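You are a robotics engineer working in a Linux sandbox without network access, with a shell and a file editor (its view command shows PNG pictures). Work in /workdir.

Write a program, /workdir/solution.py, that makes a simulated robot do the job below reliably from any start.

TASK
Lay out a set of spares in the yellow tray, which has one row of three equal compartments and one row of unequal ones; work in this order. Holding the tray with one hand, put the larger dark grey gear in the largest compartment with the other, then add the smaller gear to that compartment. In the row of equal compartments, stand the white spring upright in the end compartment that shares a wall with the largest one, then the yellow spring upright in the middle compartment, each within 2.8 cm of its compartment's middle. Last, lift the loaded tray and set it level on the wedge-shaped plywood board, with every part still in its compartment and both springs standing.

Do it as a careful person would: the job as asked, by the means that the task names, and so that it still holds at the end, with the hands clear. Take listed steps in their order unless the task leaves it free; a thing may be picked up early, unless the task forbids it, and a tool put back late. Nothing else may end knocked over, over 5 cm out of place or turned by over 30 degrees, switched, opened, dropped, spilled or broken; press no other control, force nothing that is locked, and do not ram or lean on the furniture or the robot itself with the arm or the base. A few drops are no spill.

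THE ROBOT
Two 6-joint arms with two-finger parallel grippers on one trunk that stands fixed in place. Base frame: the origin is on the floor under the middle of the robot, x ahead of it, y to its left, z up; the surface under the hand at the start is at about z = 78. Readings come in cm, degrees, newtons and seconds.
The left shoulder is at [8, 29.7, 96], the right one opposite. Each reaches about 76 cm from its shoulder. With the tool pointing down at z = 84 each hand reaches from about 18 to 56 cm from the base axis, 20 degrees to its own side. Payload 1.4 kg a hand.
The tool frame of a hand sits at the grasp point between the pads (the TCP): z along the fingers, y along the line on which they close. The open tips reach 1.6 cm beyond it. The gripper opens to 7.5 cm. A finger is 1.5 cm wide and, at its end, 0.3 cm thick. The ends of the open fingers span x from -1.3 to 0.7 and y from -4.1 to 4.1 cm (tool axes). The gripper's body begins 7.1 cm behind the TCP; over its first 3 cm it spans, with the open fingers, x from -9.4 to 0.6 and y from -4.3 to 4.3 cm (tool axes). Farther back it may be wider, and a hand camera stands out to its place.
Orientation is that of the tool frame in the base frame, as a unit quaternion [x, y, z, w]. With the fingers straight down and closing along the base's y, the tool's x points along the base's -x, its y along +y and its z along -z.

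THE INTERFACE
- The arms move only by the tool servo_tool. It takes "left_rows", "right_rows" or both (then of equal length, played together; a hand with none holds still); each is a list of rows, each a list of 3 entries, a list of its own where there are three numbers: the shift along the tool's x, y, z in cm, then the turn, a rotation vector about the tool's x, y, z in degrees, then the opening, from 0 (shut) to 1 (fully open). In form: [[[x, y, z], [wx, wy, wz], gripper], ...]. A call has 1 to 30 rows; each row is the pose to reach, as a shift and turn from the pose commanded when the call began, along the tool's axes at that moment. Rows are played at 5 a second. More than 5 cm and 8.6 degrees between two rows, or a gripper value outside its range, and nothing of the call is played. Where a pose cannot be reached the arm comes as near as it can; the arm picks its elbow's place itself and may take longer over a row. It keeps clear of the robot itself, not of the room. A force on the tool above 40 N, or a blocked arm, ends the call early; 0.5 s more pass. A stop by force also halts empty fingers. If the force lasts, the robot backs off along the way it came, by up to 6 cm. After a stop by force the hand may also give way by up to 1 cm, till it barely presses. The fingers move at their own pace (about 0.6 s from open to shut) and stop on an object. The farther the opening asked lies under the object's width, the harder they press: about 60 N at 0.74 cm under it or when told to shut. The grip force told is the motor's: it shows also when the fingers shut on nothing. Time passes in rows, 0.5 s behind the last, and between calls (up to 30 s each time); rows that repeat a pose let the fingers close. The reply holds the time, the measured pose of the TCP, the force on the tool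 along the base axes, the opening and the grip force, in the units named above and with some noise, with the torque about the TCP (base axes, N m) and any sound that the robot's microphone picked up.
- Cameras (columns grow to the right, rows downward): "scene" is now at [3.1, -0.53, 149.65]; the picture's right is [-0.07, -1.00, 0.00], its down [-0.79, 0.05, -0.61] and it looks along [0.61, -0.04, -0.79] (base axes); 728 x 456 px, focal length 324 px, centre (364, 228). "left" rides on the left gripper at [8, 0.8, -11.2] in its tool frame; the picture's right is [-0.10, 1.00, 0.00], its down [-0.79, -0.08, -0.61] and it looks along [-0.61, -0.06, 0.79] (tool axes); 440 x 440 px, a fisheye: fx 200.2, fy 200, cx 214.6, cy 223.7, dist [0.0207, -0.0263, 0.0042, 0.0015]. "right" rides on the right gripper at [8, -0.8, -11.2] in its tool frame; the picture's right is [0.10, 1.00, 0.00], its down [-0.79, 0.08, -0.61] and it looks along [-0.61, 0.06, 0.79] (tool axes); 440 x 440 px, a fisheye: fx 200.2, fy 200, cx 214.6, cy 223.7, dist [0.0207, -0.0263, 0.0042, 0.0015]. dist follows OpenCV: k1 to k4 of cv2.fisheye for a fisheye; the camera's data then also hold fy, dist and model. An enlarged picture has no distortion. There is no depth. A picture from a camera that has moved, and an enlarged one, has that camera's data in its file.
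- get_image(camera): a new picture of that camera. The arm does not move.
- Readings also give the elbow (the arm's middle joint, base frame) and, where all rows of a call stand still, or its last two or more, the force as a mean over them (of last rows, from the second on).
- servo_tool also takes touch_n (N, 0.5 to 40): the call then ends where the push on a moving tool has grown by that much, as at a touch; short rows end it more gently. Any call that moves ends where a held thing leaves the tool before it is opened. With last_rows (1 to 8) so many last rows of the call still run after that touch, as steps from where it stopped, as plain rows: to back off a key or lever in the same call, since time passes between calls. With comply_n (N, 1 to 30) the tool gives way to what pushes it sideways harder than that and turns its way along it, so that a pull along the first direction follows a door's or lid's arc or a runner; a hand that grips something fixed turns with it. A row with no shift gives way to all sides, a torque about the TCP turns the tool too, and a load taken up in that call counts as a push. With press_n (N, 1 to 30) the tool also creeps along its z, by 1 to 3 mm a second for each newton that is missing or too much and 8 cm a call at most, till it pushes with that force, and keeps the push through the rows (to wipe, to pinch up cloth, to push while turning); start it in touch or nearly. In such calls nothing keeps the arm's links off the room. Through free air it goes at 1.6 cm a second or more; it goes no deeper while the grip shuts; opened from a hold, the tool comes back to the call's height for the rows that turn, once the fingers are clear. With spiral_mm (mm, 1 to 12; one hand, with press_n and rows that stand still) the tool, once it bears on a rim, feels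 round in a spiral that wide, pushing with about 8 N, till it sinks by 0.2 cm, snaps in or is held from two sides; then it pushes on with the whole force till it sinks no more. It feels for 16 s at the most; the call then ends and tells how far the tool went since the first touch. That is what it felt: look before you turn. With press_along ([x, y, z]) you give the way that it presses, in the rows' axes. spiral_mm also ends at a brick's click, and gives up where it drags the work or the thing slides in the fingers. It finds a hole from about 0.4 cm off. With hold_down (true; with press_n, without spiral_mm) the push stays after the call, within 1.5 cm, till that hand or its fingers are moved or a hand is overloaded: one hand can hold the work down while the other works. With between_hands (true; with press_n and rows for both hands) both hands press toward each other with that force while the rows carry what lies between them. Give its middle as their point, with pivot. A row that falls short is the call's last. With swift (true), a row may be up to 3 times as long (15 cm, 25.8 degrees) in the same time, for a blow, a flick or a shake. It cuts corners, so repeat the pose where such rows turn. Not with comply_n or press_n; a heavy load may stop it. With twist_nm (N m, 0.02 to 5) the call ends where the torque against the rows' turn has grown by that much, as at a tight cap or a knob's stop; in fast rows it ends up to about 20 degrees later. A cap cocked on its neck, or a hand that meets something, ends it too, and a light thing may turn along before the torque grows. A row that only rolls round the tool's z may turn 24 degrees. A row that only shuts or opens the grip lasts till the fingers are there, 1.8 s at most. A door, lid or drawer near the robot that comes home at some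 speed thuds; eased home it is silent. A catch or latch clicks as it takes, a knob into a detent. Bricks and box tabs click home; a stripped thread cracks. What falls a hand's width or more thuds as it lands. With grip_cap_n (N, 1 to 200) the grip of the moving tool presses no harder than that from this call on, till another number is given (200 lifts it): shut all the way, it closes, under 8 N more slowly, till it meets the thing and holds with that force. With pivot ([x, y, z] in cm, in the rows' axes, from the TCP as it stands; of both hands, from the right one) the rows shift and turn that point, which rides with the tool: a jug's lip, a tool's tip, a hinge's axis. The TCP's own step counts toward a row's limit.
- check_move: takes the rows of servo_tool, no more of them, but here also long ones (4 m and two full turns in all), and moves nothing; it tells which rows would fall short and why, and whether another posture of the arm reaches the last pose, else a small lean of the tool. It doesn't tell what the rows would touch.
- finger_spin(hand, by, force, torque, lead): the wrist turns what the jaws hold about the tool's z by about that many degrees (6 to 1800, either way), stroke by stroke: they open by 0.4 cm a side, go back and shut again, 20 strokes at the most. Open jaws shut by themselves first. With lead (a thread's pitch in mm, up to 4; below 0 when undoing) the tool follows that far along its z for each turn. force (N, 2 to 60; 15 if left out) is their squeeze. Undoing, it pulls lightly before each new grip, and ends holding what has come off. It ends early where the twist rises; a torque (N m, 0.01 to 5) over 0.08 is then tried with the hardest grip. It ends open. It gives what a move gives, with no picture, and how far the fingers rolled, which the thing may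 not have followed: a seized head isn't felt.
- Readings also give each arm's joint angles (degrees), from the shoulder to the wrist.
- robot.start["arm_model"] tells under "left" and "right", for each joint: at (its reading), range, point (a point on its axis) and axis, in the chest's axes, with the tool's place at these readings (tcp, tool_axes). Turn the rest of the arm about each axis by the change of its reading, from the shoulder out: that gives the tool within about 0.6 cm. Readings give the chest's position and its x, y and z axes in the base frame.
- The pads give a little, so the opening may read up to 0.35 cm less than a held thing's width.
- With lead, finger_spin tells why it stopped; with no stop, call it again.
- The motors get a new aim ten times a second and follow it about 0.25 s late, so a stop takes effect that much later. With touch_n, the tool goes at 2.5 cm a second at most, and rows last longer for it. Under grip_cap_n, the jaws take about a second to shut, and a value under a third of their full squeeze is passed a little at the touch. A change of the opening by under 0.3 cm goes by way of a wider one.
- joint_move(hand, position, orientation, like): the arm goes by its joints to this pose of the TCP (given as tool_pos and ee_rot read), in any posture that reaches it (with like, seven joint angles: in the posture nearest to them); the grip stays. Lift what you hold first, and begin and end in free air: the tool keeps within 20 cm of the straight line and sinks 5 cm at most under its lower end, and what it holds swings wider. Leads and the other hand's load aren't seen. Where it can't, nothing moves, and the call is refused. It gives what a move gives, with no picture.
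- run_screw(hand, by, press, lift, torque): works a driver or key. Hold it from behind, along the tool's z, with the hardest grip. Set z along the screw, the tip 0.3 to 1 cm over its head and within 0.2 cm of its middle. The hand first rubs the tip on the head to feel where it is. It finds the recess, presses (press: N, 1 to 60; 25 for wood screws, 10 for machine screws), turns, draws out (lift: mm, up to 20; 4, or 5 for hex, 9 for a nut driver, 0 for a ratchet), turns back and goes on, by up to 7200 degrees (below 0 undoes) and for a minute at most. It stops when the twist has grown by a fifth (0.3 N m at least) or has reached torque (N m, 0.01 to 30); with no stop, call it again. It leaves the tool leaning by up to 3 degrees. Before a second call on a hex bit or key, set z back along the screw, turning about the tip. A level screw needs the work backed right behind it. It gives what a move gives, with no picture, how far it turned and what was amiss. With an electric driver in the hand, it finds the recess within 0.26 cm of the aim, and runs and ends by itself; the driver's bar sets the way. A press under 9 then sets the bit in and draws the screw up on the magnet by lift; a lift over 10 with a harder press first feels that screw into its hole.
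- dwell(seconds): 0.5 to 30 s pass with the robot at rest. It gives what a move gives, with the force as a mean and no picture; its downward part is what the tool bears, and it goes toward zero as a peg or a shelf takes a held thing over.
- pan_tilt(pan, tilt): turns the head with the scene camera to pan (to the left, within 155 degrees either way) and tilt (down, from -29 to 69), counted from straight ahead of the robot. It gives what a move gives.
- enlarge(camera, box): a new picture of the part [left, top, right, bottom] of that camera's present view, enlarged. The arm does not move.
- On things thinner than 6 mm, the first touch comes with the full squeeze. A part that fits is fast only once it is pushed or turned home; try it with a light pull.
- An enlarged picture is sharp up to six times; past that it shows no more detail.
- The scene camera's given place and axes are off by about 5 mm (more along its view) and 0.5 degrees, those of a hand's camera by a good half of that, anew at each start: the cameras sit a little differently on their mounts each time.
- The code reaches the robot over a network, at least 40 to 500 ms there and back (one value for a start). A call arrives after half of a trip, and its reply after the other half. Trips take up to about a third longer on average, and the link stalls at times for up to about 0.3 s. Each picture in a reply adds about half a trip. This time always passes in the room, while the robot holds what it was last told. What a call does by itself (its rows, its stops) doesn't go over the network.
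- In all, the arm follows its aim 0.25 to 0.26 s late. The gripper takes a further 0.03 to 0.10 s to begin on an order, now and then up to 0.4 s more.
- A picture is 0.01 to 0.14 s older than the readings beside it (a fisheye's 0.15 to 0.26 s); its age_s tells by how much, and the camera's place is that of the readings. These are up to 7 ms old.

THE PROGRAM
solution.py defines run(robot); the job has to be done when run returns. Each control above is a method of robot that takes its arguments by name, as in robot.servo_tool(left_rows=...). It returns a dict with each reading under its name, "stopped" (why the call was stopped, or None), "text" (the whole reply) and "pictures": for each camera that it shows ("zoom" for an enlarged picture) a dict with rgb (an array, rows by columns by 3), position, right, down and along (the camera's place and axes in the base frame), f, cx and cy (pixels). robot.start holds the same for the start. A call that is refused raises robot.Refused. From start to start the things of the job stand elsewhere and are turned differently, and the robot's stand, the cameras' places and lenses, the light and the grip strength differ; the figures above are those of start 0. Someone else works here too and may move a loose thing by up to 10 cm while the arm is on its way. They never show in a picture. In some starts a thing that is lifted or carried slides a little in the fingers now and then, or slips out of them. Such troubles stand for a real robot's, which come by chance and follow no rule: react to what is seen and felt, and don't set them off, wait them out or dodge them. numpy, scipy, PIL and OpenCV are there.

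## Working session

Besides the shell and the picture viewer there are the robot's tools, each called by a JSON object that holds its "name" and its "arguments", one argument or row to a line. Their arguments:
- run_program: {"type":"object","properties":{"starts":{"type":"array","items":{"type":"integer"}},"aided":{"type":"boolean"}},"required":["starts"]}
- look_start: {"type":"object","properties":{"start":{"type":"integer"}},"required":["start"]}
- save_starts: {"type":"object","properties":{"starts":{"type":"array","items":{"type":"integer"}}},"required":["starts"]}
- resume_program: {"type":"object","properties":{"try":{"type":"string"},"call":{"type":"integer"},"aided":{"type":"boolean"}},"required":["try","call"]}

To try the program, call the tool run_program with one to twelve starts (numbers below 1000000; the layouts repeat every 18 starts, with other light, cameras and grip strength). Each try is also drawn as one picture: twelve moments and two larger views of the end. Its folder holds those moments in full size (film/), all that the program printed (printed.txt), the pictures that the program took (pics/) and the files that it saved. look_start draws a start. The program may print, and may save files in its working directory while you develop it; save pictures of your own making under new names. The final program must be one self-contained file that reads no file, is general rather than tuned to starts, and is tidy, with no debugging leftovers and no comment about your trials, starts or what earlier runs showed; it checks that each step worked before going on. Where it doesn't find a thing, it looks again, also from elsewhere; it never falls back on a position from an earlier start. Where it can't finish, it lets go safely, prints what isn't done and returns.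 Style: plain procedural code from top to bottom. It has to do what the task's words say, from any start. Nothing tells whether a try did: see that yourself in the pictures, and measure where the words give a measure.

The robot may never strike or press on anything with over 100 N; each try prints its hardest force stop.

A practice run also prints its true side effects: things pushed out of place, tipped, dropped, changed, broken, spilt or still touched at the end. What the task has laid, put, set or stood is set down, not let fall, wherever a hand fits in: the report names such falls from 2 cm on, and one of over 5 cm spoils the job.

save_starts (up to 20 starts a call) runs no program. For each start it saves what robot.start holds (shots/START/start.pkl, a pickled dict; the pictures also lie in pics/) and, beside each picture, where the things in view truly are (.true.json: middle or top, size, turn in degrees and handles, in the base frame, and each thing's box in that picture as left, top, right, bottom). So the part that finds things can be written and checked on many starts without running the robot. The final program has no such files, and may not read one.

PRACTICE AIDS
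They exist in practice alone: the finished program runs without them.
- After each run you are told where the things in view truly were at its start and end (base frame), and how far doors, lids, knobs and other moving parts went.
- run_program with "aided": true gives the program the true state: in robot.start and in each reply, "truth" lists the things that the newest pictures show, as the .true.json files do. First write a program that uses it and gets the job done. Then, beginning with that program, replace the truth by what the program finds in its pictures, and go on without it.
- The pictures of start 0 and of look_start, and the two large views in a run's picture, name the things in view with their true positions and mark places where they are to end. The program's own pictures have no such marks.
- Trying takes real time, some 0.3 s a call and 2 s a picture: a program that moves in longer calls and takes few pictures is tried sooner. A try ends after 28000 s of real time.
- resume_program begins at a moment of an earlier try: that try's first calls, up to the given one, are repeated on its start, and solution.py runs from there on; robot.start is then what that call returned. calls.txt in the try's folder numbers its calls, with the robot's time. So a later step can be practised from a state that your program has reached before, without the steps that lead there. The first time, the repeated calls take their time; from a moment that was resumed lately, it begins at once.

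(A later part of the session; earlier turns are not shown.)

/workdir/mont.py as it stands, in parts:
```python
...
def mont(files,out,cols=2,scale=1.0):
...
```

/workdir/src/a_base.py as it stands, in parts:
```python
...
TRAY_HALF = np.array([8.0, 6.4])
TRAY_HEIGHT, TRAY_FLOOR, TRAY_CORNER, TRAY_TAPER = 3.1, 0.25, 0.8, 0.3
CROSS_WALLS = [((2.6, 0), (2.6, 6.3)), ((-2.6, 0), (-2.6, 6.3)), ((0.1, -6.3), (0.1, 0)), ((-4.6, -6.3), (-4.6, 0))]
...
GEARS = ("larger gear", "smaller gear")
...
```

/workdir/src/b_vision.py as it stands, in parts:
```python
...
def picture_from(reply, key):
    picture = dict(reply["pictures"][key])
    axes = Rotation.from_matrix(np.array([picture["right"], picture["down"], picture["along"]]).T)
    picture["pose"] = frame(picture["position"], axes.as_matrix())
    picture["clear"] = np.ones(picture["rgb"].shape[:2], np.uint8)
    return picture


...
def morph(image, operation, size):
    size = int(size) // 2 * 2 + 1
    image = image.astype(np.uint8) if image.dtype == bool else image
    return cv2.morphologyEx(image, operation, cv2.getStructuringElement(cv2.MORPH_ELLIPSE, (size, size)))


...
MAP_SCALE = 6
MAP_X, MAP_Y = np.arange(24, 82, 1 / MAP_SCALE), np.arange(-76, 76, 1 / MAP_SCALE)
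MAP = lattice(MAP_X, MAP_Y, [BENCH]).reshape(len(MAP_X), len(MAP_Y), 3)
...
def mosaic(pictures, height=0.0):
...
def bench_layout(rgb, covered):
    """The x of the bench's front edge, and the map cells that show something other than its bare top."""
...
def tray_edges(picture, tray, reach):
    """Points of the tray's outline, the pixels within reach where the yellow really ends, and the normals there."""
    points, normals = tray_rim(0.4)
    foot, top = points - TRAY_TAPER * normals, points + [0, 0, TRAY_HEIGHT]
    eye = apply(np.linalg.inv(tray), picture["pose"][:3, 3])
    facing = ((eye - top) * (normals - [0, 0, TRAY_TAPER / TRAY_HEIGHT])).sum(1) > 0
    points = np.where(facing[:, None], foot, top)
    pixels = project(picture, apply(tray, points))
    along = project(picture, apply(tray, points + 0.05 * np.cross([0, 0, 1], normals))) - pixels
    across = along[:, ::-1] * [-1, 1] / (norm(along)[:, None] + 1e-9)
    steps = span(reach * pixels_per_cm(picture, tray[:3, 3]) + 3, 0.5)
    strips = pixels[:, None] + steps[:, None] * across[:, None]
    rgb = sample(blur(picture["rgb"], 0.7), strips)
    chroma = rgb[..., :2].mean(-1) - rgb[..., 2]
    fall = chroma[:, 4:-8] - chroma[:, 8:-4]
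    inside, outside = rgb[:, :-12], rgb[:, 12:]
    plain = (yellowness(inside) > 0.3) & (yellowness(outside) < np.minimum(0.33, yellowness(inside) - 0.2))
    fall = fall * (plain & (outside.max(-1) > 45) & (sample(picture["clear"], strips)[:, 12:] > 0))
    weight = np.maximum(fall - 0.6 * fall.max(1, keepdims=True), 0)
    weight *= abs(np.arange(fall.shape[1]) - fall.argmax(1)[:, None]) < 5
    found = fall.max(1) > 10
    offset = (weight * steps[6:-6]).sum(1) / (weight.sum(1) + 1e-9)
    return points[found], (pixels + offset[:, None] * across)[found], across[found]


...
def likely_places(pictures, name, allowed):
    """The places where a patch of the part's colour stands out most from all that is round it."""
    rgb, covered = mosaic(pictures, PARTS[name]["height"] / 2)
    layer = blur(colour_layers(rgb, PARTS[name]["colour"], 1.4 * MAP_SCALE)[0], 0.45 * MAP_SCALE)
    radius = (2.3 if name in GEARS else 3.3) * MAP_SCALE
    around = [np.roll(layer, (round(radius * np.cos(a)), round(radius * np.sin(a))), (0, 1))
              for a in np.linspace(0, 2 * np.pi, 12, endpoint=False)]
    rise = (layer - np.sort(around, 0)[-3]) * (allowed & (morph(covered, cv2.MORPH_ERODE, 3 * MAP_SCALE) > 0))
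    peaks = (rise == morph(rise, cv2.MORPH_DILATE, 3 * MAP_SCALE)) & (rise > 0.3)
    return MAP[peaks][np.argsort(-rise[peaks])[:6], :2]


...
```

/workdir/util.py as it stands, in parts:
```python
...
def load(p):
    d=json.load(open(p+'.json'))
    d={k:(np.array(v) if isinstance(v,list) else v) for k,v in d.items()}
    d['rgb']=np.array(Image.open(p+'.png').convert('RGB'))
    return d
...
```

```bash
cd /workdir && cat solution.py && cat tv.py && cat tv3.py && cat util.py mont.py tab.py && ls runs shots
```

```text
import numpy as np
from scipy.spatial.transform import Rotation as Rot

def arm_geometry(model, chest):
    at = np.array(model["at"]); pt = np.array(model["point"]) + chest; ax = np.array(model["axis"])
    tool = np.array(model["tool_axes"]).T; tcp = np.array(model["tcp"]) + chest
    wrist = pt[6] + ax[6] * ((pt[5] - pt[6]) @ ax[6])
    out = np.cross(ax[1], [0, 0, 1.0])
    links = [pt[3] - pt[1], pt[4] - pt[3], wrist - pt[4]]
    lean = np.degrees([np.arctan2(v @ out, v[2]) for v in links])
    zero = (np.diff(np.r_[0, lean]) - at[[1, 3, 4]] + 180) % 360 - 180
    return dict(base=np.r_[pt[0, :2], pt[1, 2]], step=(pt[1] - pt[0]) @ out, lengths=np.linalg.norm(links, axis=1), zero=zero,
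                wrist=tool.T @ (wrist - tcp), sense=ax[0, 2], limits=np.delete(np.array(model["range"]), 2, 0))

def joints_for(arm, p, R):
    w = p + R @ arm["wrist"] - arm["base"]
    az = np.arctan2(w[..., 1], w[..., 0])
    out = np.stack([np.cos(az), np.sin(az), 0 * az], -1); side = np.stack([-np.sin(az), np.cos(az), 0 * az], -1)
    z = R[..., 2] + 0 * out
    pitch = np.arctan2((z * out).sum(-1), z[..., 2]) % (2 * np.pi)
    a, b, c = arm["lengths"]
    r = np.hypot(w[..., 0], w[..., 1]) - arm["step"] - c * np.sin(pitch); h = w[..., 2] - c * np.cos(pitch)
    bend = np.arccos(np.clip((r * r + h * h - a * a - b * b) / (2 * a * b), -1, 1))
    lift = np.arctan2(r, h) - np.arctan2(b * np.sin(bend), a + b * np.cos(bend))
    swing = np.arcsin((z * side).sum(-1)); roll = np.arctan2(-(R[..., 0] * side).sum(-1), (R[..., 1] * side).sum(-1))
    s = arm["sense"]
    q = np.degrees(np.stack([s * az, lift, bend, pitch - lift - bend, np.pi / 2 - s * swing, -s * roll], -1))
    q[..., 1:4] -= arm["zero"]
    return q, a + b - np.hypot(r, h)

def pose_for(arm, q):
    s = arm["sense"]; lean = np.radians(np.cumsum(q[1:4] + arm["zero"]))
    turn = Rot.from_euler("z", s * q[0], degrees=True)
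    R = (turn * Rot.from_euler("YXZ", [np.degrees(lean[2]), s * (q[4] - 90), s * q[5]], degrees=True)).as_matrix()
    w = turn.apply([arm["step"] + arm["lengths"] @ np.sin(lean), 0, arm["lengths"] @ np.cos(lean)])
    return arm["base"] + w - R @ arm["wrist"], R
import pickle
def tool_rot(yaw, tilt):
    return (Rot.from_euler('z', yaw, degrees=True) * Rot.from_euler('y', 180 - tilt, degrees=True))
def run(robot):
    D=dict(start={k:v for k,v in robot.start.items() if k!='pictures'})
    for h,s in (('left',1),('right',-1)):
        p=np.array(robot.start[h+'_tool_pos'])
        if p[2]<95: robot.servo_tool(**{h+'_rows':[[[0,0,-2*i],[0,0,0],1] for i in range(1,5)]})
        robot.joint_move(hand=h,position=[14,60*s,98],orientation=tool_rot(75*s,20).as_quat().tolist())
    robot.pan_tilt(pan=0,tilt=56)
    g=robot.get_image(camera='scene'); D['truth']=g['truth']; sc=D['scene']=g['pictures']['scene']
    def zoom(c,k):
        q=np.array([sc['right'],sc['down'],sc['along']])@(np.array(c)-sc['position']);u,v=q[:2]/q[2]*sc['f']+[sc['cx'],sc['cy']]
        w=364/k
        return robot.enlarge(camera='scene',box=[int(u-w),int(v-w*.626),int(u+w),int(v+w*.626)])['pictures']['zoom']
    D['tiles']=[zoom([49,y,78],1000/sc['f']) for y in (46,0,-46)]
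    D['close']=[(t,zoom(t['centre'],5.9)) for t in D['truth'] if 'centre' in t and t['name'] in ('parts tray','pinion gear','shock spring')]
    D['hand']=[]
    for h,s in (('left',1),('right',-1)):
        r=robot.joint_move(hand=h,position=[46,27*s,90],orientation=tool_rot(0,10).as_quat().tolist())
        D['hand'].append(dict(h=h,r=r,zoom=robot.enlarge(camera=h,box=[140,160,290,310])['pictures']['zoom'],fish=robot.get_image(camera=h)['pictures'][h]))
    pickle.dump(D,open('log.pkl','wb'))
import pickle,sys,time
exec(open('src/a_base.py').read()+open('src/b_vision.py').read())
np.set_printoptions(precision=2,suppress=True,linewidth=200)
P=lambda p:picture_from({'pictures':{'a':p}},'a')
offs=[]
for s in range(9):
    D=pickle.load(open(f'runs/006_start{s}/log.pkl','rb'));t0=time.time()
    tiles=[P(t) for t in D['tiles']]
    tray=find_tray(tiles)
    tt,cl=[(t,P(p)) for t,p in D['close'] if t['name']=='parts tray'][0]
    C=head_correction(cl,tray)
    e0=tray[:2,3]-tt['centre'][:2]
    for t in tiles+[cl]: t['pose']=t['pose']@C
    tray,share=fit_tray(cl,find_tray(tiles))
    e=tray[:2,3]-tt['centre'][:2]
    rgb,cov=mosaic(tiles);edge,odd=bench_layout(rgb,cov);b=find_board(tiles)
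    print(s,'tray',e0,e,round(wrap(yaw_of(tray)-tt['yaw']),1),round(share,2),'C',C[:3,3],turn_vector(C[:3,:3]),'edge',round(edge,1),'board',len(b),round(cv2.contourArea(b.astype('f4'))))
    A=[tray[:2,3]];B=[tt['centre'][:2]];sc=[]
    for name in PARTS:
        pl=likely_places(tiles,name,(MAP[...,0]>edge+.5)&(outside_tray(tray,MAP)>0.5))
        f=sorted([fit_part(best_picture(tiles,np.r_[p,BENCH]),name,[standing(name,*p)],1.2) for p in pl],key=lambda f:-f[1])
        tr=min([t for t,p in D['close'] if name.split()[1] in t['name']],key=lambda t:norm(t['centre']-f[0][0][:3,3]))
        A.append(f[0][0][:2,3]);B.append(tr['centre'][:2]);sc.append((tr['size'][0],round(f[0][1],2),round(f[1][1],2) if len(f)>1 else 0))
    a=np.array(A)@[1,1j];bb=np.array(B)@[1,1j];k=np.polyfit(bb,a,1);print('    scale %.3f'%abs(k[0]),'res',abs(a-np.polyval(k,bb)),sc,round(time.time()-t0,1))
    T,M=mottle(rgb,cov&(MAP[...,0]>edge+.5))
    for l in D['hand']:
        h=l['h'];tool=frame(l['r'][h+'_tool_pos'],Rotation.from_quat(l['r'][h+'_ee_rot']).as_matrix())
        o,c=fingertip_offset(P(l['zoom']),tool,7.49);offs.append(o)
        f=P(l['fish']);f['pose'][:3,3]-=tool[:3,:3]@o;mask_hand(f,tool,7.49);t0=time.time();m=register(f,T,M)
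        print('    ',h[0],o,round(c,2),None if m is None else ((m@tool)[:3,3]-tool[:3,3]-np.r_[e,0],turn_vector(m[:3,:3])),round(time.time()-t0,2))
print(np.mean(offs,0),np.std(offs,0))
import pickle,sys,time
exec(open('src/a_base.py').read()+open('src/b_vision.py').read())
np.set_printoptions(precision=2,suppress=True,linewidth=200)
P=lambda p:picture_from({'pictures':{'a':p}},'a')
data=[]
for s in range(9):
    D=pickle.load(open(f'runs/006_start{s}/log.pkl','rb'))
    tiles=[P(t) for t in D['tiles']]
    tt,cl=[(t,P(p)) for t,p in D['close'] if t['name']=='parts tray'][0]
    tray,share=fit_tray(cl,find_tray(tiles))
    pts,px,ac=tray_edges(cl,tray,.6)
    rgb,cov=mosaic(tiles);edge,odd=bench_layout(rgb,cov)
    big=morph(odd,cv2.MORPH_OPEN,4*MAP_SCALE)>0
    obs=[];sc=[]
    for name in PARTS:
        pl=likely_places(tiles,name,(MAP[...,0]>edge+.5)&~big)
        f=sorted([fit_part(best_picture(tiles,np.r_[p,BENCH]),name,[standing(name,*p)],1.6) for p in pl],key=lambda f:-f[1])
        tr,pic=min([(t,p) for t,p in D['close'] if name.split()[1] in t['name']],key=lambda t:norm(t[0]['centre']-f[0][0][:3,3]))
        g=fit_part(P(pic),name,[f[0][0]],.6)
        obs.append((np.r_[tr['centre'][:2],g[0][2,3]],project(cl,g[0][:3,3])));sc.append((tr['size'][0],round(f[0][1],2),round(g[1],2),round(f[1][1],2) if len(f)>1 else 0))
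    print(s,round(edge,1),sc)
    data.append((cl,tt,tray,pts,px,ac,obs))
pickle.dump(data,open('v/geo.pkl','wb'))
def res(x):
    hx,hy,H,tp=x[:4];bias=x[4:8];r=[(x[:3]-[8,6.4,3.1])/.03,bias/.15]
    for k,(cl,tt,tray,pts,px,ac,obs) in enumerate(data):
        c=x[8+9*k:17+9*k];p=reposed(cl,nudge(c[:6],cl['pose'][:3,3]));T=level_frame(tt['centre'][0]+c[6],tt['centre'][1]+c[7],tt['yaw']+c[8])
        top=pts[:,2]>1;q=pts.copy();q[top,2]=H;use=np.zeros(len(q),bool)
        for ax,h in ((0,hx),(1,hy)):
            m=abs(abs(pts[:,ax])-(TRAY_HALF[ax]-TRAY_TAPER*~top))<.01;q[m,ax]=np.sign(q[m,ax])*(h-tp*~top[m]);use|=m
        sc=pixels_per_cm(cl,T[:3,3])
        r+=[(((project(p,apply(T,q))-px)*ac).sum(1)/sc/.08)[use],c/[.5,.5,.7,.5,.5,.5,.04,.04,.3]]
        r+=[(project(p,a+[0,0,bias[i]])-b)/sc/.05 for i,(a,b) in enumerate(obs)]
    return np.concatenate(r)
o=least_squares(res,np.r_[8,6.4,3.1,.3,np.zeros(4+81)],loss='soft_l1');print(o.x[:8].round(3).tolist(),o.fun.std());print(o.x[8:].reshape(9,9))
import json, numpy as np, cv2, pickle
from PIL import Image
def load(p):
    d=json.load(open(p+'.json'))
    d={k:(np.array(v) if isinstance(v,list) else v) for k,v in d.items()}
    d['rgb']=np.array(Image.open(p+'.png').convert('RGB'))
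    return d
def save(a,p): Image.fromarray(np.clip(a,0,255).astype(np.uint8)).save(p)
import sys
from PIL import Image, ImageDraw
def mont(files,out,cols=2,scale=1.0):
    ims=[Image.open(f).convert('RGB') if isinstance(f,str) else Image.fromarray(f) for f in files]
    ims=[i.resize((int(i.width*scale),int(i.height*scale)),Image.LANCZOS) for i in ims]
    rows=[ims[i:i+cols] for i in range(0,len(ims),cols)]
    W=max(sum(i.width for i in r) for r in rows);H=sum(max(i.height for i in r) for r in rows)
    M=Image.new('RGB',(W,H));y=0;k=0
    for r in rows:
        x=0
        for i in r:
            M.paste(i,(x,y))
            if isinstance(files[k],str): ImageDraw.Draw(M).text((x+2,y+2),files[k].split('/')[-1][:-4],fill=(255,0,255))
            x+=i.width;k+=1
        y+=max(i.height for i in r)
    M.save(out)
if __name__=='__main__':
    mont(sys.argv[4:],sys.argv[1],int(sys.argv[2]),float(sys.argv[3]))
import json,pickle,sys
for s in map(int,sys.argv[1:]):
    d={}
    for c in ['scene','left','right']:
        for t in json.load(open(f'shots/{s}/pics/000_{c}.true.json'))['things']:
            k=(t['name'],tuple(t.get('centre',t.get('top'))))
            d[k]=t
    st=pickle.load(open(f'shots/{s}/start.pkl','rb'))
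    print('==',s,st['left_tool_pos'],st['right_tool_pos'],st['head pan, tilt'],st['chest position'])
    for k,t in sorted(d.items()):
        if any(w in k[0] for w in ['hex','wheel','tyre']):continue
        print('   ',k,t['size'],t['yaw'],t.get('tilt'),t.get('foot_top_z'))
runs:
002_start1
003_start0
004_start16
004_start34
005_start16
005_start2
006_start0
006_start1
006_start2
006_start3
006_start4
006_start5
006_start6
006_start7
006_start8

shots:
0
1
10
11
12
13
14
15
16
17
2
3
4
5
6
7
8
9
```

View /workdir/start0/pics/000_scene.png

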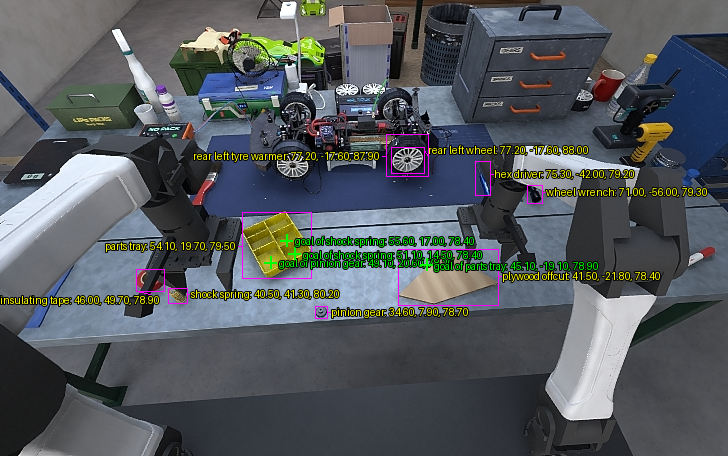

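```bash
cd /workdir && python3 - <<'E'
import json,pickle
for s in range(18):
    d={}
    for c in ['scene','left','right']:
        for t in json.load(open(f'shots/{s}/pics/000_{c}.true.json'))['things']:
            k=(t['name'],tuple(t.get('centre',t.get('top'))))
            d[k]=t
    if s==0:
        for k,t in d.items(): print(t)
    o=[]
    for k,t in sorted(d.items()):
        if any(w in k[0] for w in ['tray','gear','spring','board','tape']):
            o.append(f"{k[0].split()[-1][:5]}{t['size'][0]:.1f}({k[1][0]:.0f},{k[1][1]:.0f}"+(f",{t['yaw']:.0f}" if 'tray' in k[0] or 'board' in k[0] else '')+")")
    print(s,' '.join(o))
E
```

```text
{'name': 'pinion gear', 'centre': [34.6, 7.9, 78.7], 'size': [2.7, 2.6, 1.5], 'yaw': 13.0, 'tilt': 0, 'foot_top_z': [78.0, 79.5], 'box': [413, 158, 427, 178]}
{'name': 'parts tray', 'centre': [54.1, 19.7, 79.5], 'size': [16.0, 12.8, 3.1], 'yaw': -151.0, 'tilt': 0, 'foot_top_z': [78.0, 81.1], 'box': [384, 214, 433, 283]}
{'name': 'parts tray large compartment', 'top': [49.1, 20.6, 78.2], 'size': [7.2, 5.4], 'yaw': -151.0}
{'name': 'pinion gear', 'centre': [56.3, 34.3, 78.7], 'size': [1.9, 1.9, 1.5], 'yaw': -122.0, 'tilt': 0, 'foot_top_z': [78.0, 79.5], 'box': [423, 247, 427, 254]}
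{'name': 'shock spring', 'centre': [50.5, 37.4, 80.2], 'size': [2.4, 2.0, 4.5], 'yaw': 88.0, 'tilt': 0, 'foot_top_z': [78.0, 82.5], 'box': [433, 231, 441, 246]}
{'name': 'parts tray', 'top': [54.1, 19.7, 78.4], 'size': [15.0, 11.8], 'yaw': -151.0}
{'name': 'shock spring', 'centre': [40.5, 41.3, 80.2], 'size': [2.4, 2.0, 4.5], 'yaw': -156.0, 'tilt': 0, 'foot_top_z': [78.0, 82.5]}
{'name': 'plywood offcut', 'centre': [41.5, -21.8, 78.4], 'size': [13.6, 24.2, 0.8], 'yaw': 19.0, 'tilt': 0, 'foot_top_z': [78.0, 78.8], 'box': [160, 127, 360, 234]}
{'name': 'hex driver', 'centre': [75.3, -42.0, 79.2], 'size': [17.8, 1.8, 1.8], 'yaw': -2.0, 'tilt': 0, 'foot_top_z': [78.3, 80.1]}
{'name': 'insulating tape', 'centre': [46.0, 49.7, 78.9], 'size': [6.2, 6.2, 1.9], 'yaw': -90.0, 'tilt': 0, 'foot_top_z': [78.0, 79.9]}
{'name': 'hex driver', 'centre': [75.0, -45.2, 79.2], 'size': [17.8, 1.8, 1.8], 'yaw': 1.0, 'tilt': 0, 'foot_top_z': [78.3, 80.1]}
{'name': 'hex driver', 'centre': [74.7, -48.4, 79.2], 'size': [17.8, 1.8, 1.8], 'yaw': 4.0, 'tilt': 0, 'foot_top_z': [78.3, 80.1]}
{'name': 'rear left wheel', 'centre': [77.2, -17.6, 88.0], 'size': [10.2, 9.9, 4.4], 'yaw': -90.0, 'tilt': 90, 'foot_top_z': [83.0, 93.0], 'box': [258, 349, 285, 375]}
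{'name': 'rear left tyre warmer', 'centre': [77.2, -17.6, 87.9], 'size': [11.8, 12.0, 4.9], 'yaw': -90.0, 'tilt': 90, 'foot_top_z': [81.8, 93.9], 'box': [258, 346, 290, 383]}
{'name': 'wheel wrench', 'centre': [71.0, -56.0, 79.3], 'size': [12.6, 2.6, 2.6], 'yaw': -6.0, 'tilt': 0, 'foot_top_z': [78.0, 80.6], 'box': [78, 282, 105, 321]}
0 tape6.2(46,50) tray15.0(54,20,-151) tray16.0(54,20,-151) compa7.2(49,21,-151) gear2.7(35,8) gear1.9(56,34) sprin2.4(40,41) sprin2.4(50,37)
1 tape6.2(51,26) tray15.0(60,-15,65) tray16.0(60,-15,65) compa7.2(64,-13,65) gear2.7(46,-20) gear1.9(49,12) sprin2.4(43,-0) sprin2.4(50,3)
2 tape6.2(51,22) tray15.0(49,-11,-9) tray16.0(49,-11,-9) compa7.2(52,-14,-9) gear2.7(59,-24) gear1.9(64,8) sprin2.4(43,7) sprin2.4(60,16)
3 tape6.2(51,31) tray15.0(54,-9,-117) tray16.0(54,-9,-117) compa7.2(49,-11,-117) gear2.7(50,-27) gear1.9(60,12) sprin2.4(53,13) sprin2.4(57,21)
4 tape6.2(51,46) tray15.0(46,15,52) tray16.0(46,15,52) compa7.2(51,16,52) gear2.7(39,-0) gear1.9(45,38) sprin2.4(57,32) sprin2.4(61,20)
5 tray15.0(54,-2,22) tray16.0(54,-2,22) compa7.2(59,-4,22) gear2.7(51,-15) gear1.9(62,36) sprin2.4(47,27) sprin2.4(55,13)
6 tape6.2(46,58) tray15.0(45,26,28) tray16.0(45,26,28) compa7.2(50,25,28) gear2.7(38,6) gear1.9(38,54) sprin2.4(50,44) sprin2.4(56,45)
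7 tape6.2(46,42) tray15.0(58,1,-80) tray16.0(58,1,-80) compa7.2(55,-4,-80) gear2.7(47,-2) gear1.9(53,23) sprin2.4(50,18) sprin2.4(52,34)
8 tape6.2(46,47) tray15.0(51,10,-153) tray16.0(51,10,-153) compa7.2(46,11,-153) gear2.7(37,-1) gear1.9(45,27) sprin2.4(39,42) sprin2.4(45,32)
9 tape6.2(56,39) tray15.0(57,7,154) tray16.0(57,7,154) compa7.2(55,12,154) gear1.9(58,23) gear2.7(63,-13) sprin2.4(44,11) sprin2.4(54,32)
10 tape6.2(46,58) tray15.0(50,9,70) tray16.0(50,9,70) compa7.2(54,11,70) gear2.7(35,1) gear1.9(56,52) sprin2.4(38,34) sprin2.4(44,33)
11 tape6.2(51,42) tray15.0(59,5,-46) tray16.0(59,5,-46) compa7.2(59,0,-46) gear2.7(40,-4) gear1.9(58,21) sprin2.4(53,28) sprin2.4(55,32)
12 tape6.2(51,32) tray15.0(59,-3,23) tray16.0(59,-3,23) compa7.2(64,-5,23) gear2.7(44,-17) gear1.9(51,15) sprin2.4(41,24) sprin2.4(51,19)
13 tape6.2(52,38) tray15.0(60,5,179) tray16.0(60,5,179) compa7.2(56,8,179) gear1.9(44,15) gear2.7(60,-16) sprin2.4(49,16) sprin2.4(54,15)
14 tape6.2(51,43) tray15.0(52,4,18) tray16.0(52,4,18) compa7.2(57,2,18) gear2.7(46,-8) gear1.9(54,34) sprin2.4(46,18) sprin2.4(61,32)
15 tape6.2(56,32) tray15.0(56,-3,-129) tray16.0(56,-3,-129) compa7.2(52,-4,-129) gear1.9(48,18) gear2.7(61,-18) sprin2.4(47,23) sprin2.4(62,28)
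16 tape6.2(46,37) tray15.0(46,2,132) tray16.0(46,2,132) compa7.2(45,7,132) gear2.7(37,-19) gear1.9(59,28) sprin2.4(46,16) sprin2.4(56,20)
17 tape6.2(46,45) tray15.0(43,16,5) tray16.0(43,16,5) compa7.2(47,13,5) gear2.7(55,-1) gear1.9(59,34) sprin2.4(53,30) sprin2.4(55,35)
```

```bash
cd /workdir && python3 - <<'E'
s=open('src/b_vision.py').read()
s=s.replace("""0.45 * MAP_SCALE)
    radius = (2.3""","""0.45 * MAP_SCALE)
    layer = cv2.morphologyEx(layer, cv2.MORPH_TOPHAT, np.ones((1, 8 * MAP_SCALE + 1), np.uint8))
    radius = (2.3""")
open('src/b_vision.py','w').write(s)
E
python3 tv3.py
```

```text
0 32.5 [(2.7, 0.81, 0.86, 0.56), (1.9, 0.95, 0.96, 0.76), (2.4, 0.39, 0.0, 0.33), (2.4, 0.98, 0.98, 0.42)]
1 37.8 [(2.7, 0.86, 0.89, 0.65), (1.9, 0.87, 0.88, 0.71), (2.4, 0.36, 0.0, 0.32), (2.4, 0.97, 0.99, 0.44)]
2 36.7 [(2.7, 0.8, 0.85, 0.52), (1.9, 0.84, 0.87, 0.71), (2.4, 0.88, 0.93, 0.32), (2.4, 0.97, 0.98, 0.5)]
3 37.2 [(2.7, 0.95, 0.95, 0.67), (1.9, 0.96, 0.96, 0.73), (2.4, 0.94, 0.91, 0.4), (2.4, 0.98, 0.99, 0.38)]
4 37.5 [(2.7, 0.85, 0.86, 0.61), (1.9, 0.88, 0.89, 0.77), (2.4, 0.85, 0.92, 0.39), (2.4, 0.95, 0.98, 0.28)]
5 42.3 [(2.7, 0.92, 0.0, 0.88), (1.9, 0.97, 0.97, 0.97), (2.4, 0.91, 0.91, 0.38), (2.4, 0.97, 0.98, 0.29)]
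6 33.5 [(2.7, 0.84, 0.88, 0.57), (1.9, 0.98, 0.98, 0.76), (2.4, 0.43, 0.0, 0.34), (2.4, 0.96, 0.98, 0.5)]
7 32.0 [(2.7, 0.8, 0.86, 0.52), (1.9, 0.93, 0.94, 0.73), (2.4, 0.38, 0.0, 0.33), (2.4, 0.97, 0.99, 0.44)]
8 32.7 [(2.7, 0.78, 0.84, 0.67), (1.9, 0.89, 0.92, 0.7), (2.4, 0.39, 0.0, 0.33), (2.4, 0.95, 0.96, 0.38)]
[7.999, 6.405, 2.802, 0.248, -0.133, -0.26, -0.05, -0.211] 99.26594454617926
[[-0.04  0.43 -0.17  0.15 -0.03 -0.03 -0.02  0.01  0.13]
 [-0.79  1.02  0.3   0.21 -0.04 -0.24 -0.01  0.    0.18]
 [-0.58 -0.15  0.59 -0.28 -0.53  0.48  0.01 -0.    0.12]
 [ 0.4   0.27 -1.54 -0.09 -0.29  0.29  0.01 -0.01 -0.42]
 [ 0.03 -0.53 -0.56  0.52 -0.03  0.15 -0.01  0.02 -0.23]
 [-0.51 -0.21 -0.15 -0.25 -0.29 -0.04 -0.03  0.03 -0.41]
 [-0.14 -0.11 -0.7   0.09  0.44 -0.28 -0.01  0.01  0.29]
 [ 0.26 -0.08 -0.41  0.27 -0.23 -0.64 -0.01  0.02  0.08]
 [-0.38  0.48 -0.39  0.46 -0.11  0.25 -0.03  0.04  0.23]]
```

```bash
cd /workdir && cat > tv5.py <<'E'
import pickle,sys,time
from mont import mont
exec(open('src/a_base.py').read()+open('src/b_vision.py').read())
P=lambda p:picture_from({'pictures':{'a':p}},'a')
ims=[]
for s in (0,5,7):
    D=pickle.load(open(f'runs/006_start{s}/log.pkl','rb'))
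    tiles=[P(t) for t in D['tiles']]
    rgb,cov=mosaic(tiles);edge,odd=bench_layout(rgb,cov)
    big=morph(odd,cv2.MORPH_OPEN,4*MAP_SCALE)>0
    im=np.clip(rgb,0,255).astype('u1').copy()
    im[morph(odd,cv2.MORPH_GRADIENT,3)>0]=(0,255,255)
    for name,c in (('white spring',(255,0,0)),('larger gear',(0,255,0))):
        for p in likely_places(tiles,name,(MAP[...,0]>edge+.5)&~big):
            cv2.circle(im,(int((p[1]-MAP_Y[0])*6),int((p[0]-MAP_X[0])*6)),14,c,1)
    ims.append(im[::-1,::-1].copy())
mont(ims,'v/a.png',1,1)
E
python3 tv5.py
```

```text
(no output)
```

View /workdir/v/a.png

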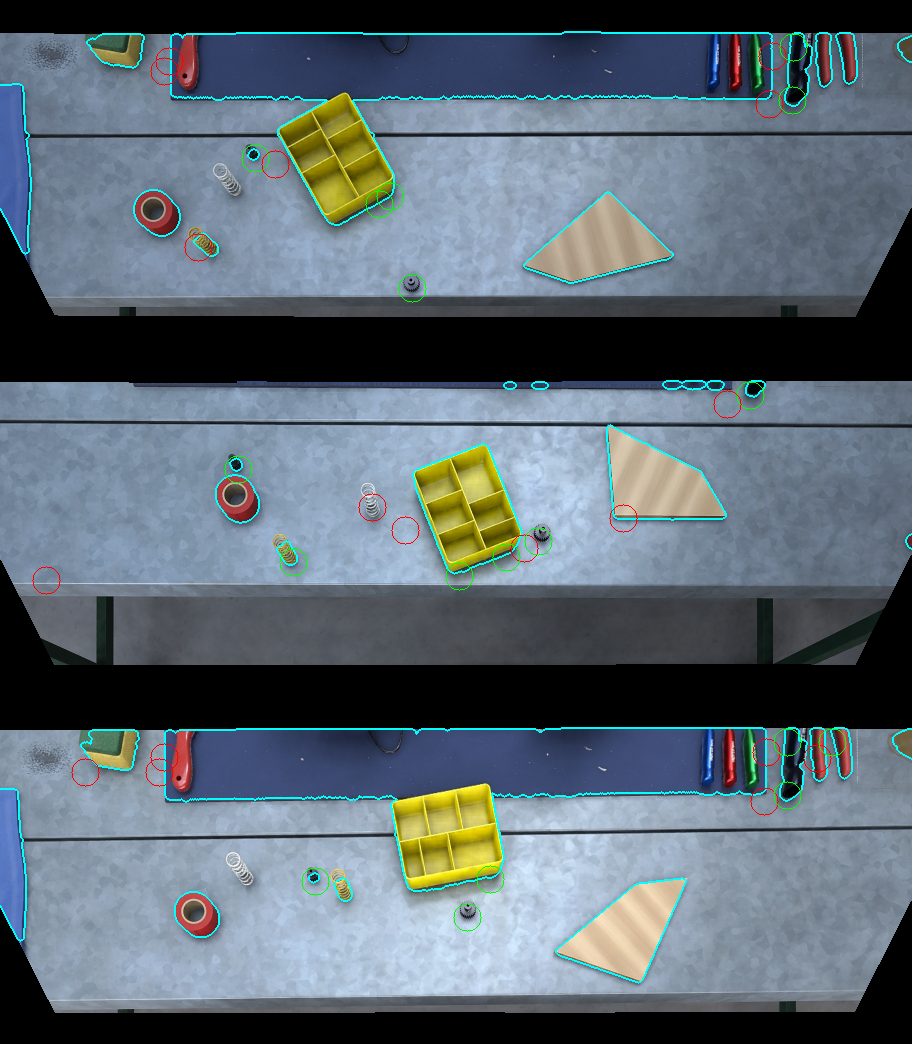

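```bash
cd /workdir && python3 - <<'E'
s=open('src/b_vision.py').read()
s=s.replace("""    layer = cv2.morphologyEx(layer, cv2.MORPH_TOPHAT, np.ones((1, 8 * MAP_SCALE + 1), np.uint8))
""","""    if name in GEARS:  # takes out the dark seam that runs along the bench
        layer = cv2.morphologyEx(layer, cv2.MORPH_TOPHAT, np.ones((1, 8 * MAP_SCALE + 1), np.uint8))
""").replace("[:6], :2]","[:8], :2]")
open('src/b_vision.py','w').write(s)
s=open('tv3.py').read()
s=s.replace("(MAP[...,0]>edge+.5)&~big","(MAP[...,0]>edge+.5)&(MAP[...,0]<edge+30)&~big")
open('tv3.py','w').write(s)
E
python3 tv3.py
```

```text
0 32.5 [(2.7, 0.81, 0.86, 0.46), (1.9, 0.95, 0.96, 0.45), (2.4, 0.95, 0.94, 0.28), (2.4, 0.98, 0.98, 0.12)]
1 37.8 [(2.7, 0.86, 0.89, 0.4), (1.9, 0.87, 0.88, 0.61), (2.4, 0.63, 0.68, 0.3), (2.4, 0.97, 0.99, 0)]
2 36.7 [(2.7, 0.8, 0.85, 0.48), (1.9, 0.84, 0.87, 0.68), (2.4, 0.88, 0.93, 0.33), (2.4, 0.97, 0.98, 0)]
3 37.2 [(2.7, 0.95, 0.95, 0.5), (1.9, 0.96, 0.96, 0.7), (2.4, 0.94, 0.91, 0.34), (2.4, 0.98, 0.99, 0)]
4 37.5 [(2.7, 0.85, 0.86, 0.46), (1.9, 0.88, 0.89, 0.53), (2.4, 0.85, 0.92, 0.3), (2.4, 0.95, 0.98, 0)]
5 42.3 [(2.7, 0.88, 0.91, 0.48), (1.9, 0.97, 0.97, 0.62), (2.4, 0.91, 0.91, 0.32), (2.4, 0.97, 0.98, 0)]
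6 33.5 [(2.7, 0.84, 0.88, 0.48), (1.9, 0.98, 0.98, 0.47), (2.4, 0.95, 0.92, 0.3), (2.4, 0.96, 0.98, 0.14)]
7 32.0 [(2.7, 0.8, 0.86, 0.43), (1.9, 0.93, 0.94, 0.47), (2.4, 0.95, 0.97, 0.22), (2.4, 0.97, 0.99, 0.14)]
8 32.7 [(2.7, 0.78, 0.84, 0.42), (1.9, 0.89, 0.92, 0.44), (2.4, 0.91, 0.94, 0.41), (2.4, 0.95, 0.96, 0.09)]
[7.998, 6.405, 2.805, 0.248, -0.128, -0.258, -0.143, -0.207] 0.4102919762353848
[[-0.08  0.49 -0.22  0.13 -0.07 -0.08  0.01 -0.01  0.09]
 [-0.8   0.87  0.28  0.27 -0.06 -0.18  0.01 -0.    0.21]
 [-0.54 -0.07  0.6  -0.36 -0.5   0.5   0.01 -0.    0.15]
 [ 0.39  0.32 -1.57 -0.13 -0.31  0.3   0.01 -0.01 -0.39]
 [ 0.1  -0.53 -0.51  0.53  0.04  0.14 -0.02  0.02 -0.24]
 [-0.43 -0.26 -0.04 -0.28 -0.23  0.03  0.01  0.01 -0.33]
 [-0.18 -0.07 -0.7   0.08  0.42 -0.33  0.02  0.01  0.24]
 [ 0.25 -0.09 -0.46  0.29 -0.26 -0.66  0.01  0.01  0.06]
 [-0.37  0.44 -0.41  0.49 -0.13  0.23 -0.    0.02  0.19]]
```

```bash
cd /workdir && sed -i 's/3.1, 0.25, 0.8, 0.3$/3.1, 0.25, 0.8, 0.25/' src/a_base.py && python3 - <<'E'
s=open('src/b_vision.py').read()
s=s.replace("foot, top = points - TRAY_TAPER * normals, points + [0, 0, TRAY_HEIGHT]","foot, top = points - TRAY_TAPER * normals + [0, 0, 0.15], points + [0, 0, TRAY_HEIGHT - 0.15]")
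open('src/b_vision.py','w').write(s)
s=open('tv.py').read()
s=s.replace("(MAP[...,0]>edge+.5)&(outside","(MAP[...,0]>edge+.5)&(MAP[...,0]<edge+30)&(outside")
open('tv.py','w').write(s)
E
python3 tv.py | cut -c1-170
```

```text
0 tray [-0.05 -0.57] [ 0.01 -0.33] 0.2 0.92 C [0.   0.03 0.04] [ 0.03 -0.17  0.11] edge 32.5 board 7 185
    scale 1.000 res [0.01 0.01 0.06 0.07 0.02] [(2.7, 0.81, 0.65), (1.9, 0.95, 0.57), (2.4, 0.95, 0.27), (2.4, 0.97, 0.11)] 1.9
     l [0.15 0.03 0.  ] 0.7 (array([-0.17, -0.15,  0.17]), array([-0.24, -0.24, -2.69])) 0.4
     r [0.12 0.12 0.09] 0.85 (array([-0.23,  0.02, -0.11]), array([ 2.38,  2.72, -2.57])) 0.43
1 tray [ 0.45 -0.93] [ 0.83 -0.71] 0.4 0.99 C [ 0.   -0.26 -0.39] [ 0.03 -0.22  0.15] edge 38.2 board 7 188
    scale 1.001 res [0.01 0.   0.04 0.06 0.04] [(2.7, 0.86, 0.59), (1.9, 0.87, 0.6), (2.4, 0.64, 0.2), (2.4, 0.97, 0.13)] 1.8
     l [-0.12 -0.06 -0.03] 0.84 (array([-0.25, -0.16,  0.11]), array([ 0.11, -1.75, -1.52])) 0.42
     r [0.18 0.21 0.06] 0.86 (array([-0.18,  0.06,  0.01]), array([-0.78,  1.82,  1.2 ])) 0.37
2 tray [-0.76  0.34] [ 0.57 -0.31] -0.3 0.92 C [-0.   -0.33 -0.49] [ 0.62  0.29 -0.19] edge 38.0 board 6 191
    scale 1.001 res [0.01 0.01 0.06 0.07 0.03] [(2.7, 0.8, 0.57), (1.9, 0.84, 0.66), (2.4, 0.88, 0.33), (2.4, 0.97, 0.15)] 1.8
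     l [ 0.06 -0.06 -0.15] 0.84 (array([ 0.06,  0.08, -0.17]), array([0.65, 3.67, 1.53])) 0.45
     r [ 0.03 -0.09 -0.36] 0.81 (array([-0.32,  0.22,  0.13]), array([-2.  ,  1.06,  1.03])) 0.32
3 tray [-0.07 -0.66] [-0.48 -0.76] -0.7 0.96 C [0.   0.82 1.22] [ 0.3   0.23 -0.16] edge 36.8 board 7 195
    scale 1.000 res [0.02 0.01 0.08 0.09 0.03] [(2.7, 0.95, 0.6), (1.9, 0.95, 0.71), (2.4, 0.95, 0.26), (2.4, 0.99, 0.18)] 1.8
     l [-0.03  0.3  -0.27] 0.79 (array([ 0.01, -0.11,  0.18]), array([-2.72, -1.88,  0.29])) 0.4
     r [-0.18 -0.27 -0.06] 0.77 (array([-0.22,  0.31,  0.37]), array([-1.89, -3.39,  4.23])) 0.35
4 tray [ 0.13 -0.16] [-0.09  0.85] -0.5 0.9 C [0.   0.32 0.47] [-0.   -0.72  0.49] edge 37.2 board 7 186
    scale 0.999 res [0.03 0.03 0.04 0.09 0.03] [(2.7, 0.85, 0.65), (1.9, 0.88, 0.61), (2.4, 0.85, 0.29), (2.4, 0.96, 0.1)] 1.7
     l [-0.06  0.27  0.3 ] 0.84 (array([-0.08, -0.25,  0.07]), array([1.5 , 0.3 , 1.35])) 0.33
     r [-0.33  0.06  0.21] 0.9 (array([-0.33,  0.28,  0.12]), array([ 0.09, -1.78,  0.98])) 0.39
5 tray [-0.04  0.57] [0.6  0.44] -0.5 0.99 C [-0.    0.08  0.12] [ 0.41  0.1  -0.07] edge 43.0 board 6 189
    scale 0.999 res [0.02 0.   0.03 0.04 0.06] [(2.7, 0.88, 0.64), (1.9, 0.97, 0.62), (2.4, 0.91, 0.32), (2.4, 0.97, 0.12)] 1.8
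     l [-0.03 -0.03 -0.45] 0.81 (array([-0.2 , -0.07,  0.09]), array([-0.29,  0.18, -0.68])) 0.37
     r [ 0.09 -0.09  0.15] 0.87 (array([-0.33,  0.02, -0.22]), array([0.71, 4.43, 3.87])) 0.29
6 tray [0.97 0.57] [0.08 0.31] 0.6 0.93 C [-0.    0.37  0.55] [-0.36 -0.07  0.05] edge 32.7 board 6 184
    scale 0.998 res [0.03 0.02 0.02 0.06 0.06] [(2.7, 0.85, 0.69), (1.9, 0.97, 0.61), (2.4, 0.96, 0.26), (2.4, 0.97, 0.13)] 2.0
     l [ 0.24 -0.06 -0.48] 0.8 (array([-0.2 , -0.12,  0.03]), array([ 0.94,  1.58, -0.02])) 0.39
     r [-0.21  0.09 -0.15] 0.86 (array([0.06, 0.18, 0.01]), array([-0.22,  1.92,  2.51])) 0.43
7 tray [-0.54  0.39] [-0.35  0.74] 0.7 0.99 C [0.   0.13 0.19] [ 0.18 -0.25  0.17] edge 32.0 board 7 184
    scale 1.000 res [0.01 0.02 0.07 0.05 0.02] [(2.7, 0.8, 0.61), (1.9, 0.93, 0.58), (2.4, 0.95, 0.19), (2.4, 0.97, 0.14)] 2.0
     l [ 0.12  0.12 -0.33] 0.83 (array([-0.44, -0.25,  0.09]), array([0.18, 0.89, 0.05])) 0.48
     r [-0.27  0.03 -0.03] 0.82 (array([0.14, 0.11, 0.28]), array([ 0.14, -2.58,  0.23])) 0.44
8 tray [ 0.3 -1.2] [ 0.55 -0.42] -0.1 0.99 C [-0.    0.3   0.44] [ 0.3  -0.55  0.37] edge 32.8 board 7 182
    scale 0.999 res [0.03 0.02 0.06 0.05 0.02] [(2.7, 0.78, 0.67), (1.9, 0.89, 0.65), (2.4, 0.91, 0.41), (2.4, 0.95, 0.11)] 2.1
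     l [-0.06  0.18 -0.3 ] 0.75 (array([-0.13, -0.06,  0.06]), array([ 0.88,  1.16, -1.85])) 0.42
     r [-0.03 -0.12 -0.18] 0.8 (array([-0.35,  0.34,  0.22]), array([-1.08, -2.89,  2.44])) 0.41
[-0.02  0.04 -0.11] [0.15 0.14 0.22]
```

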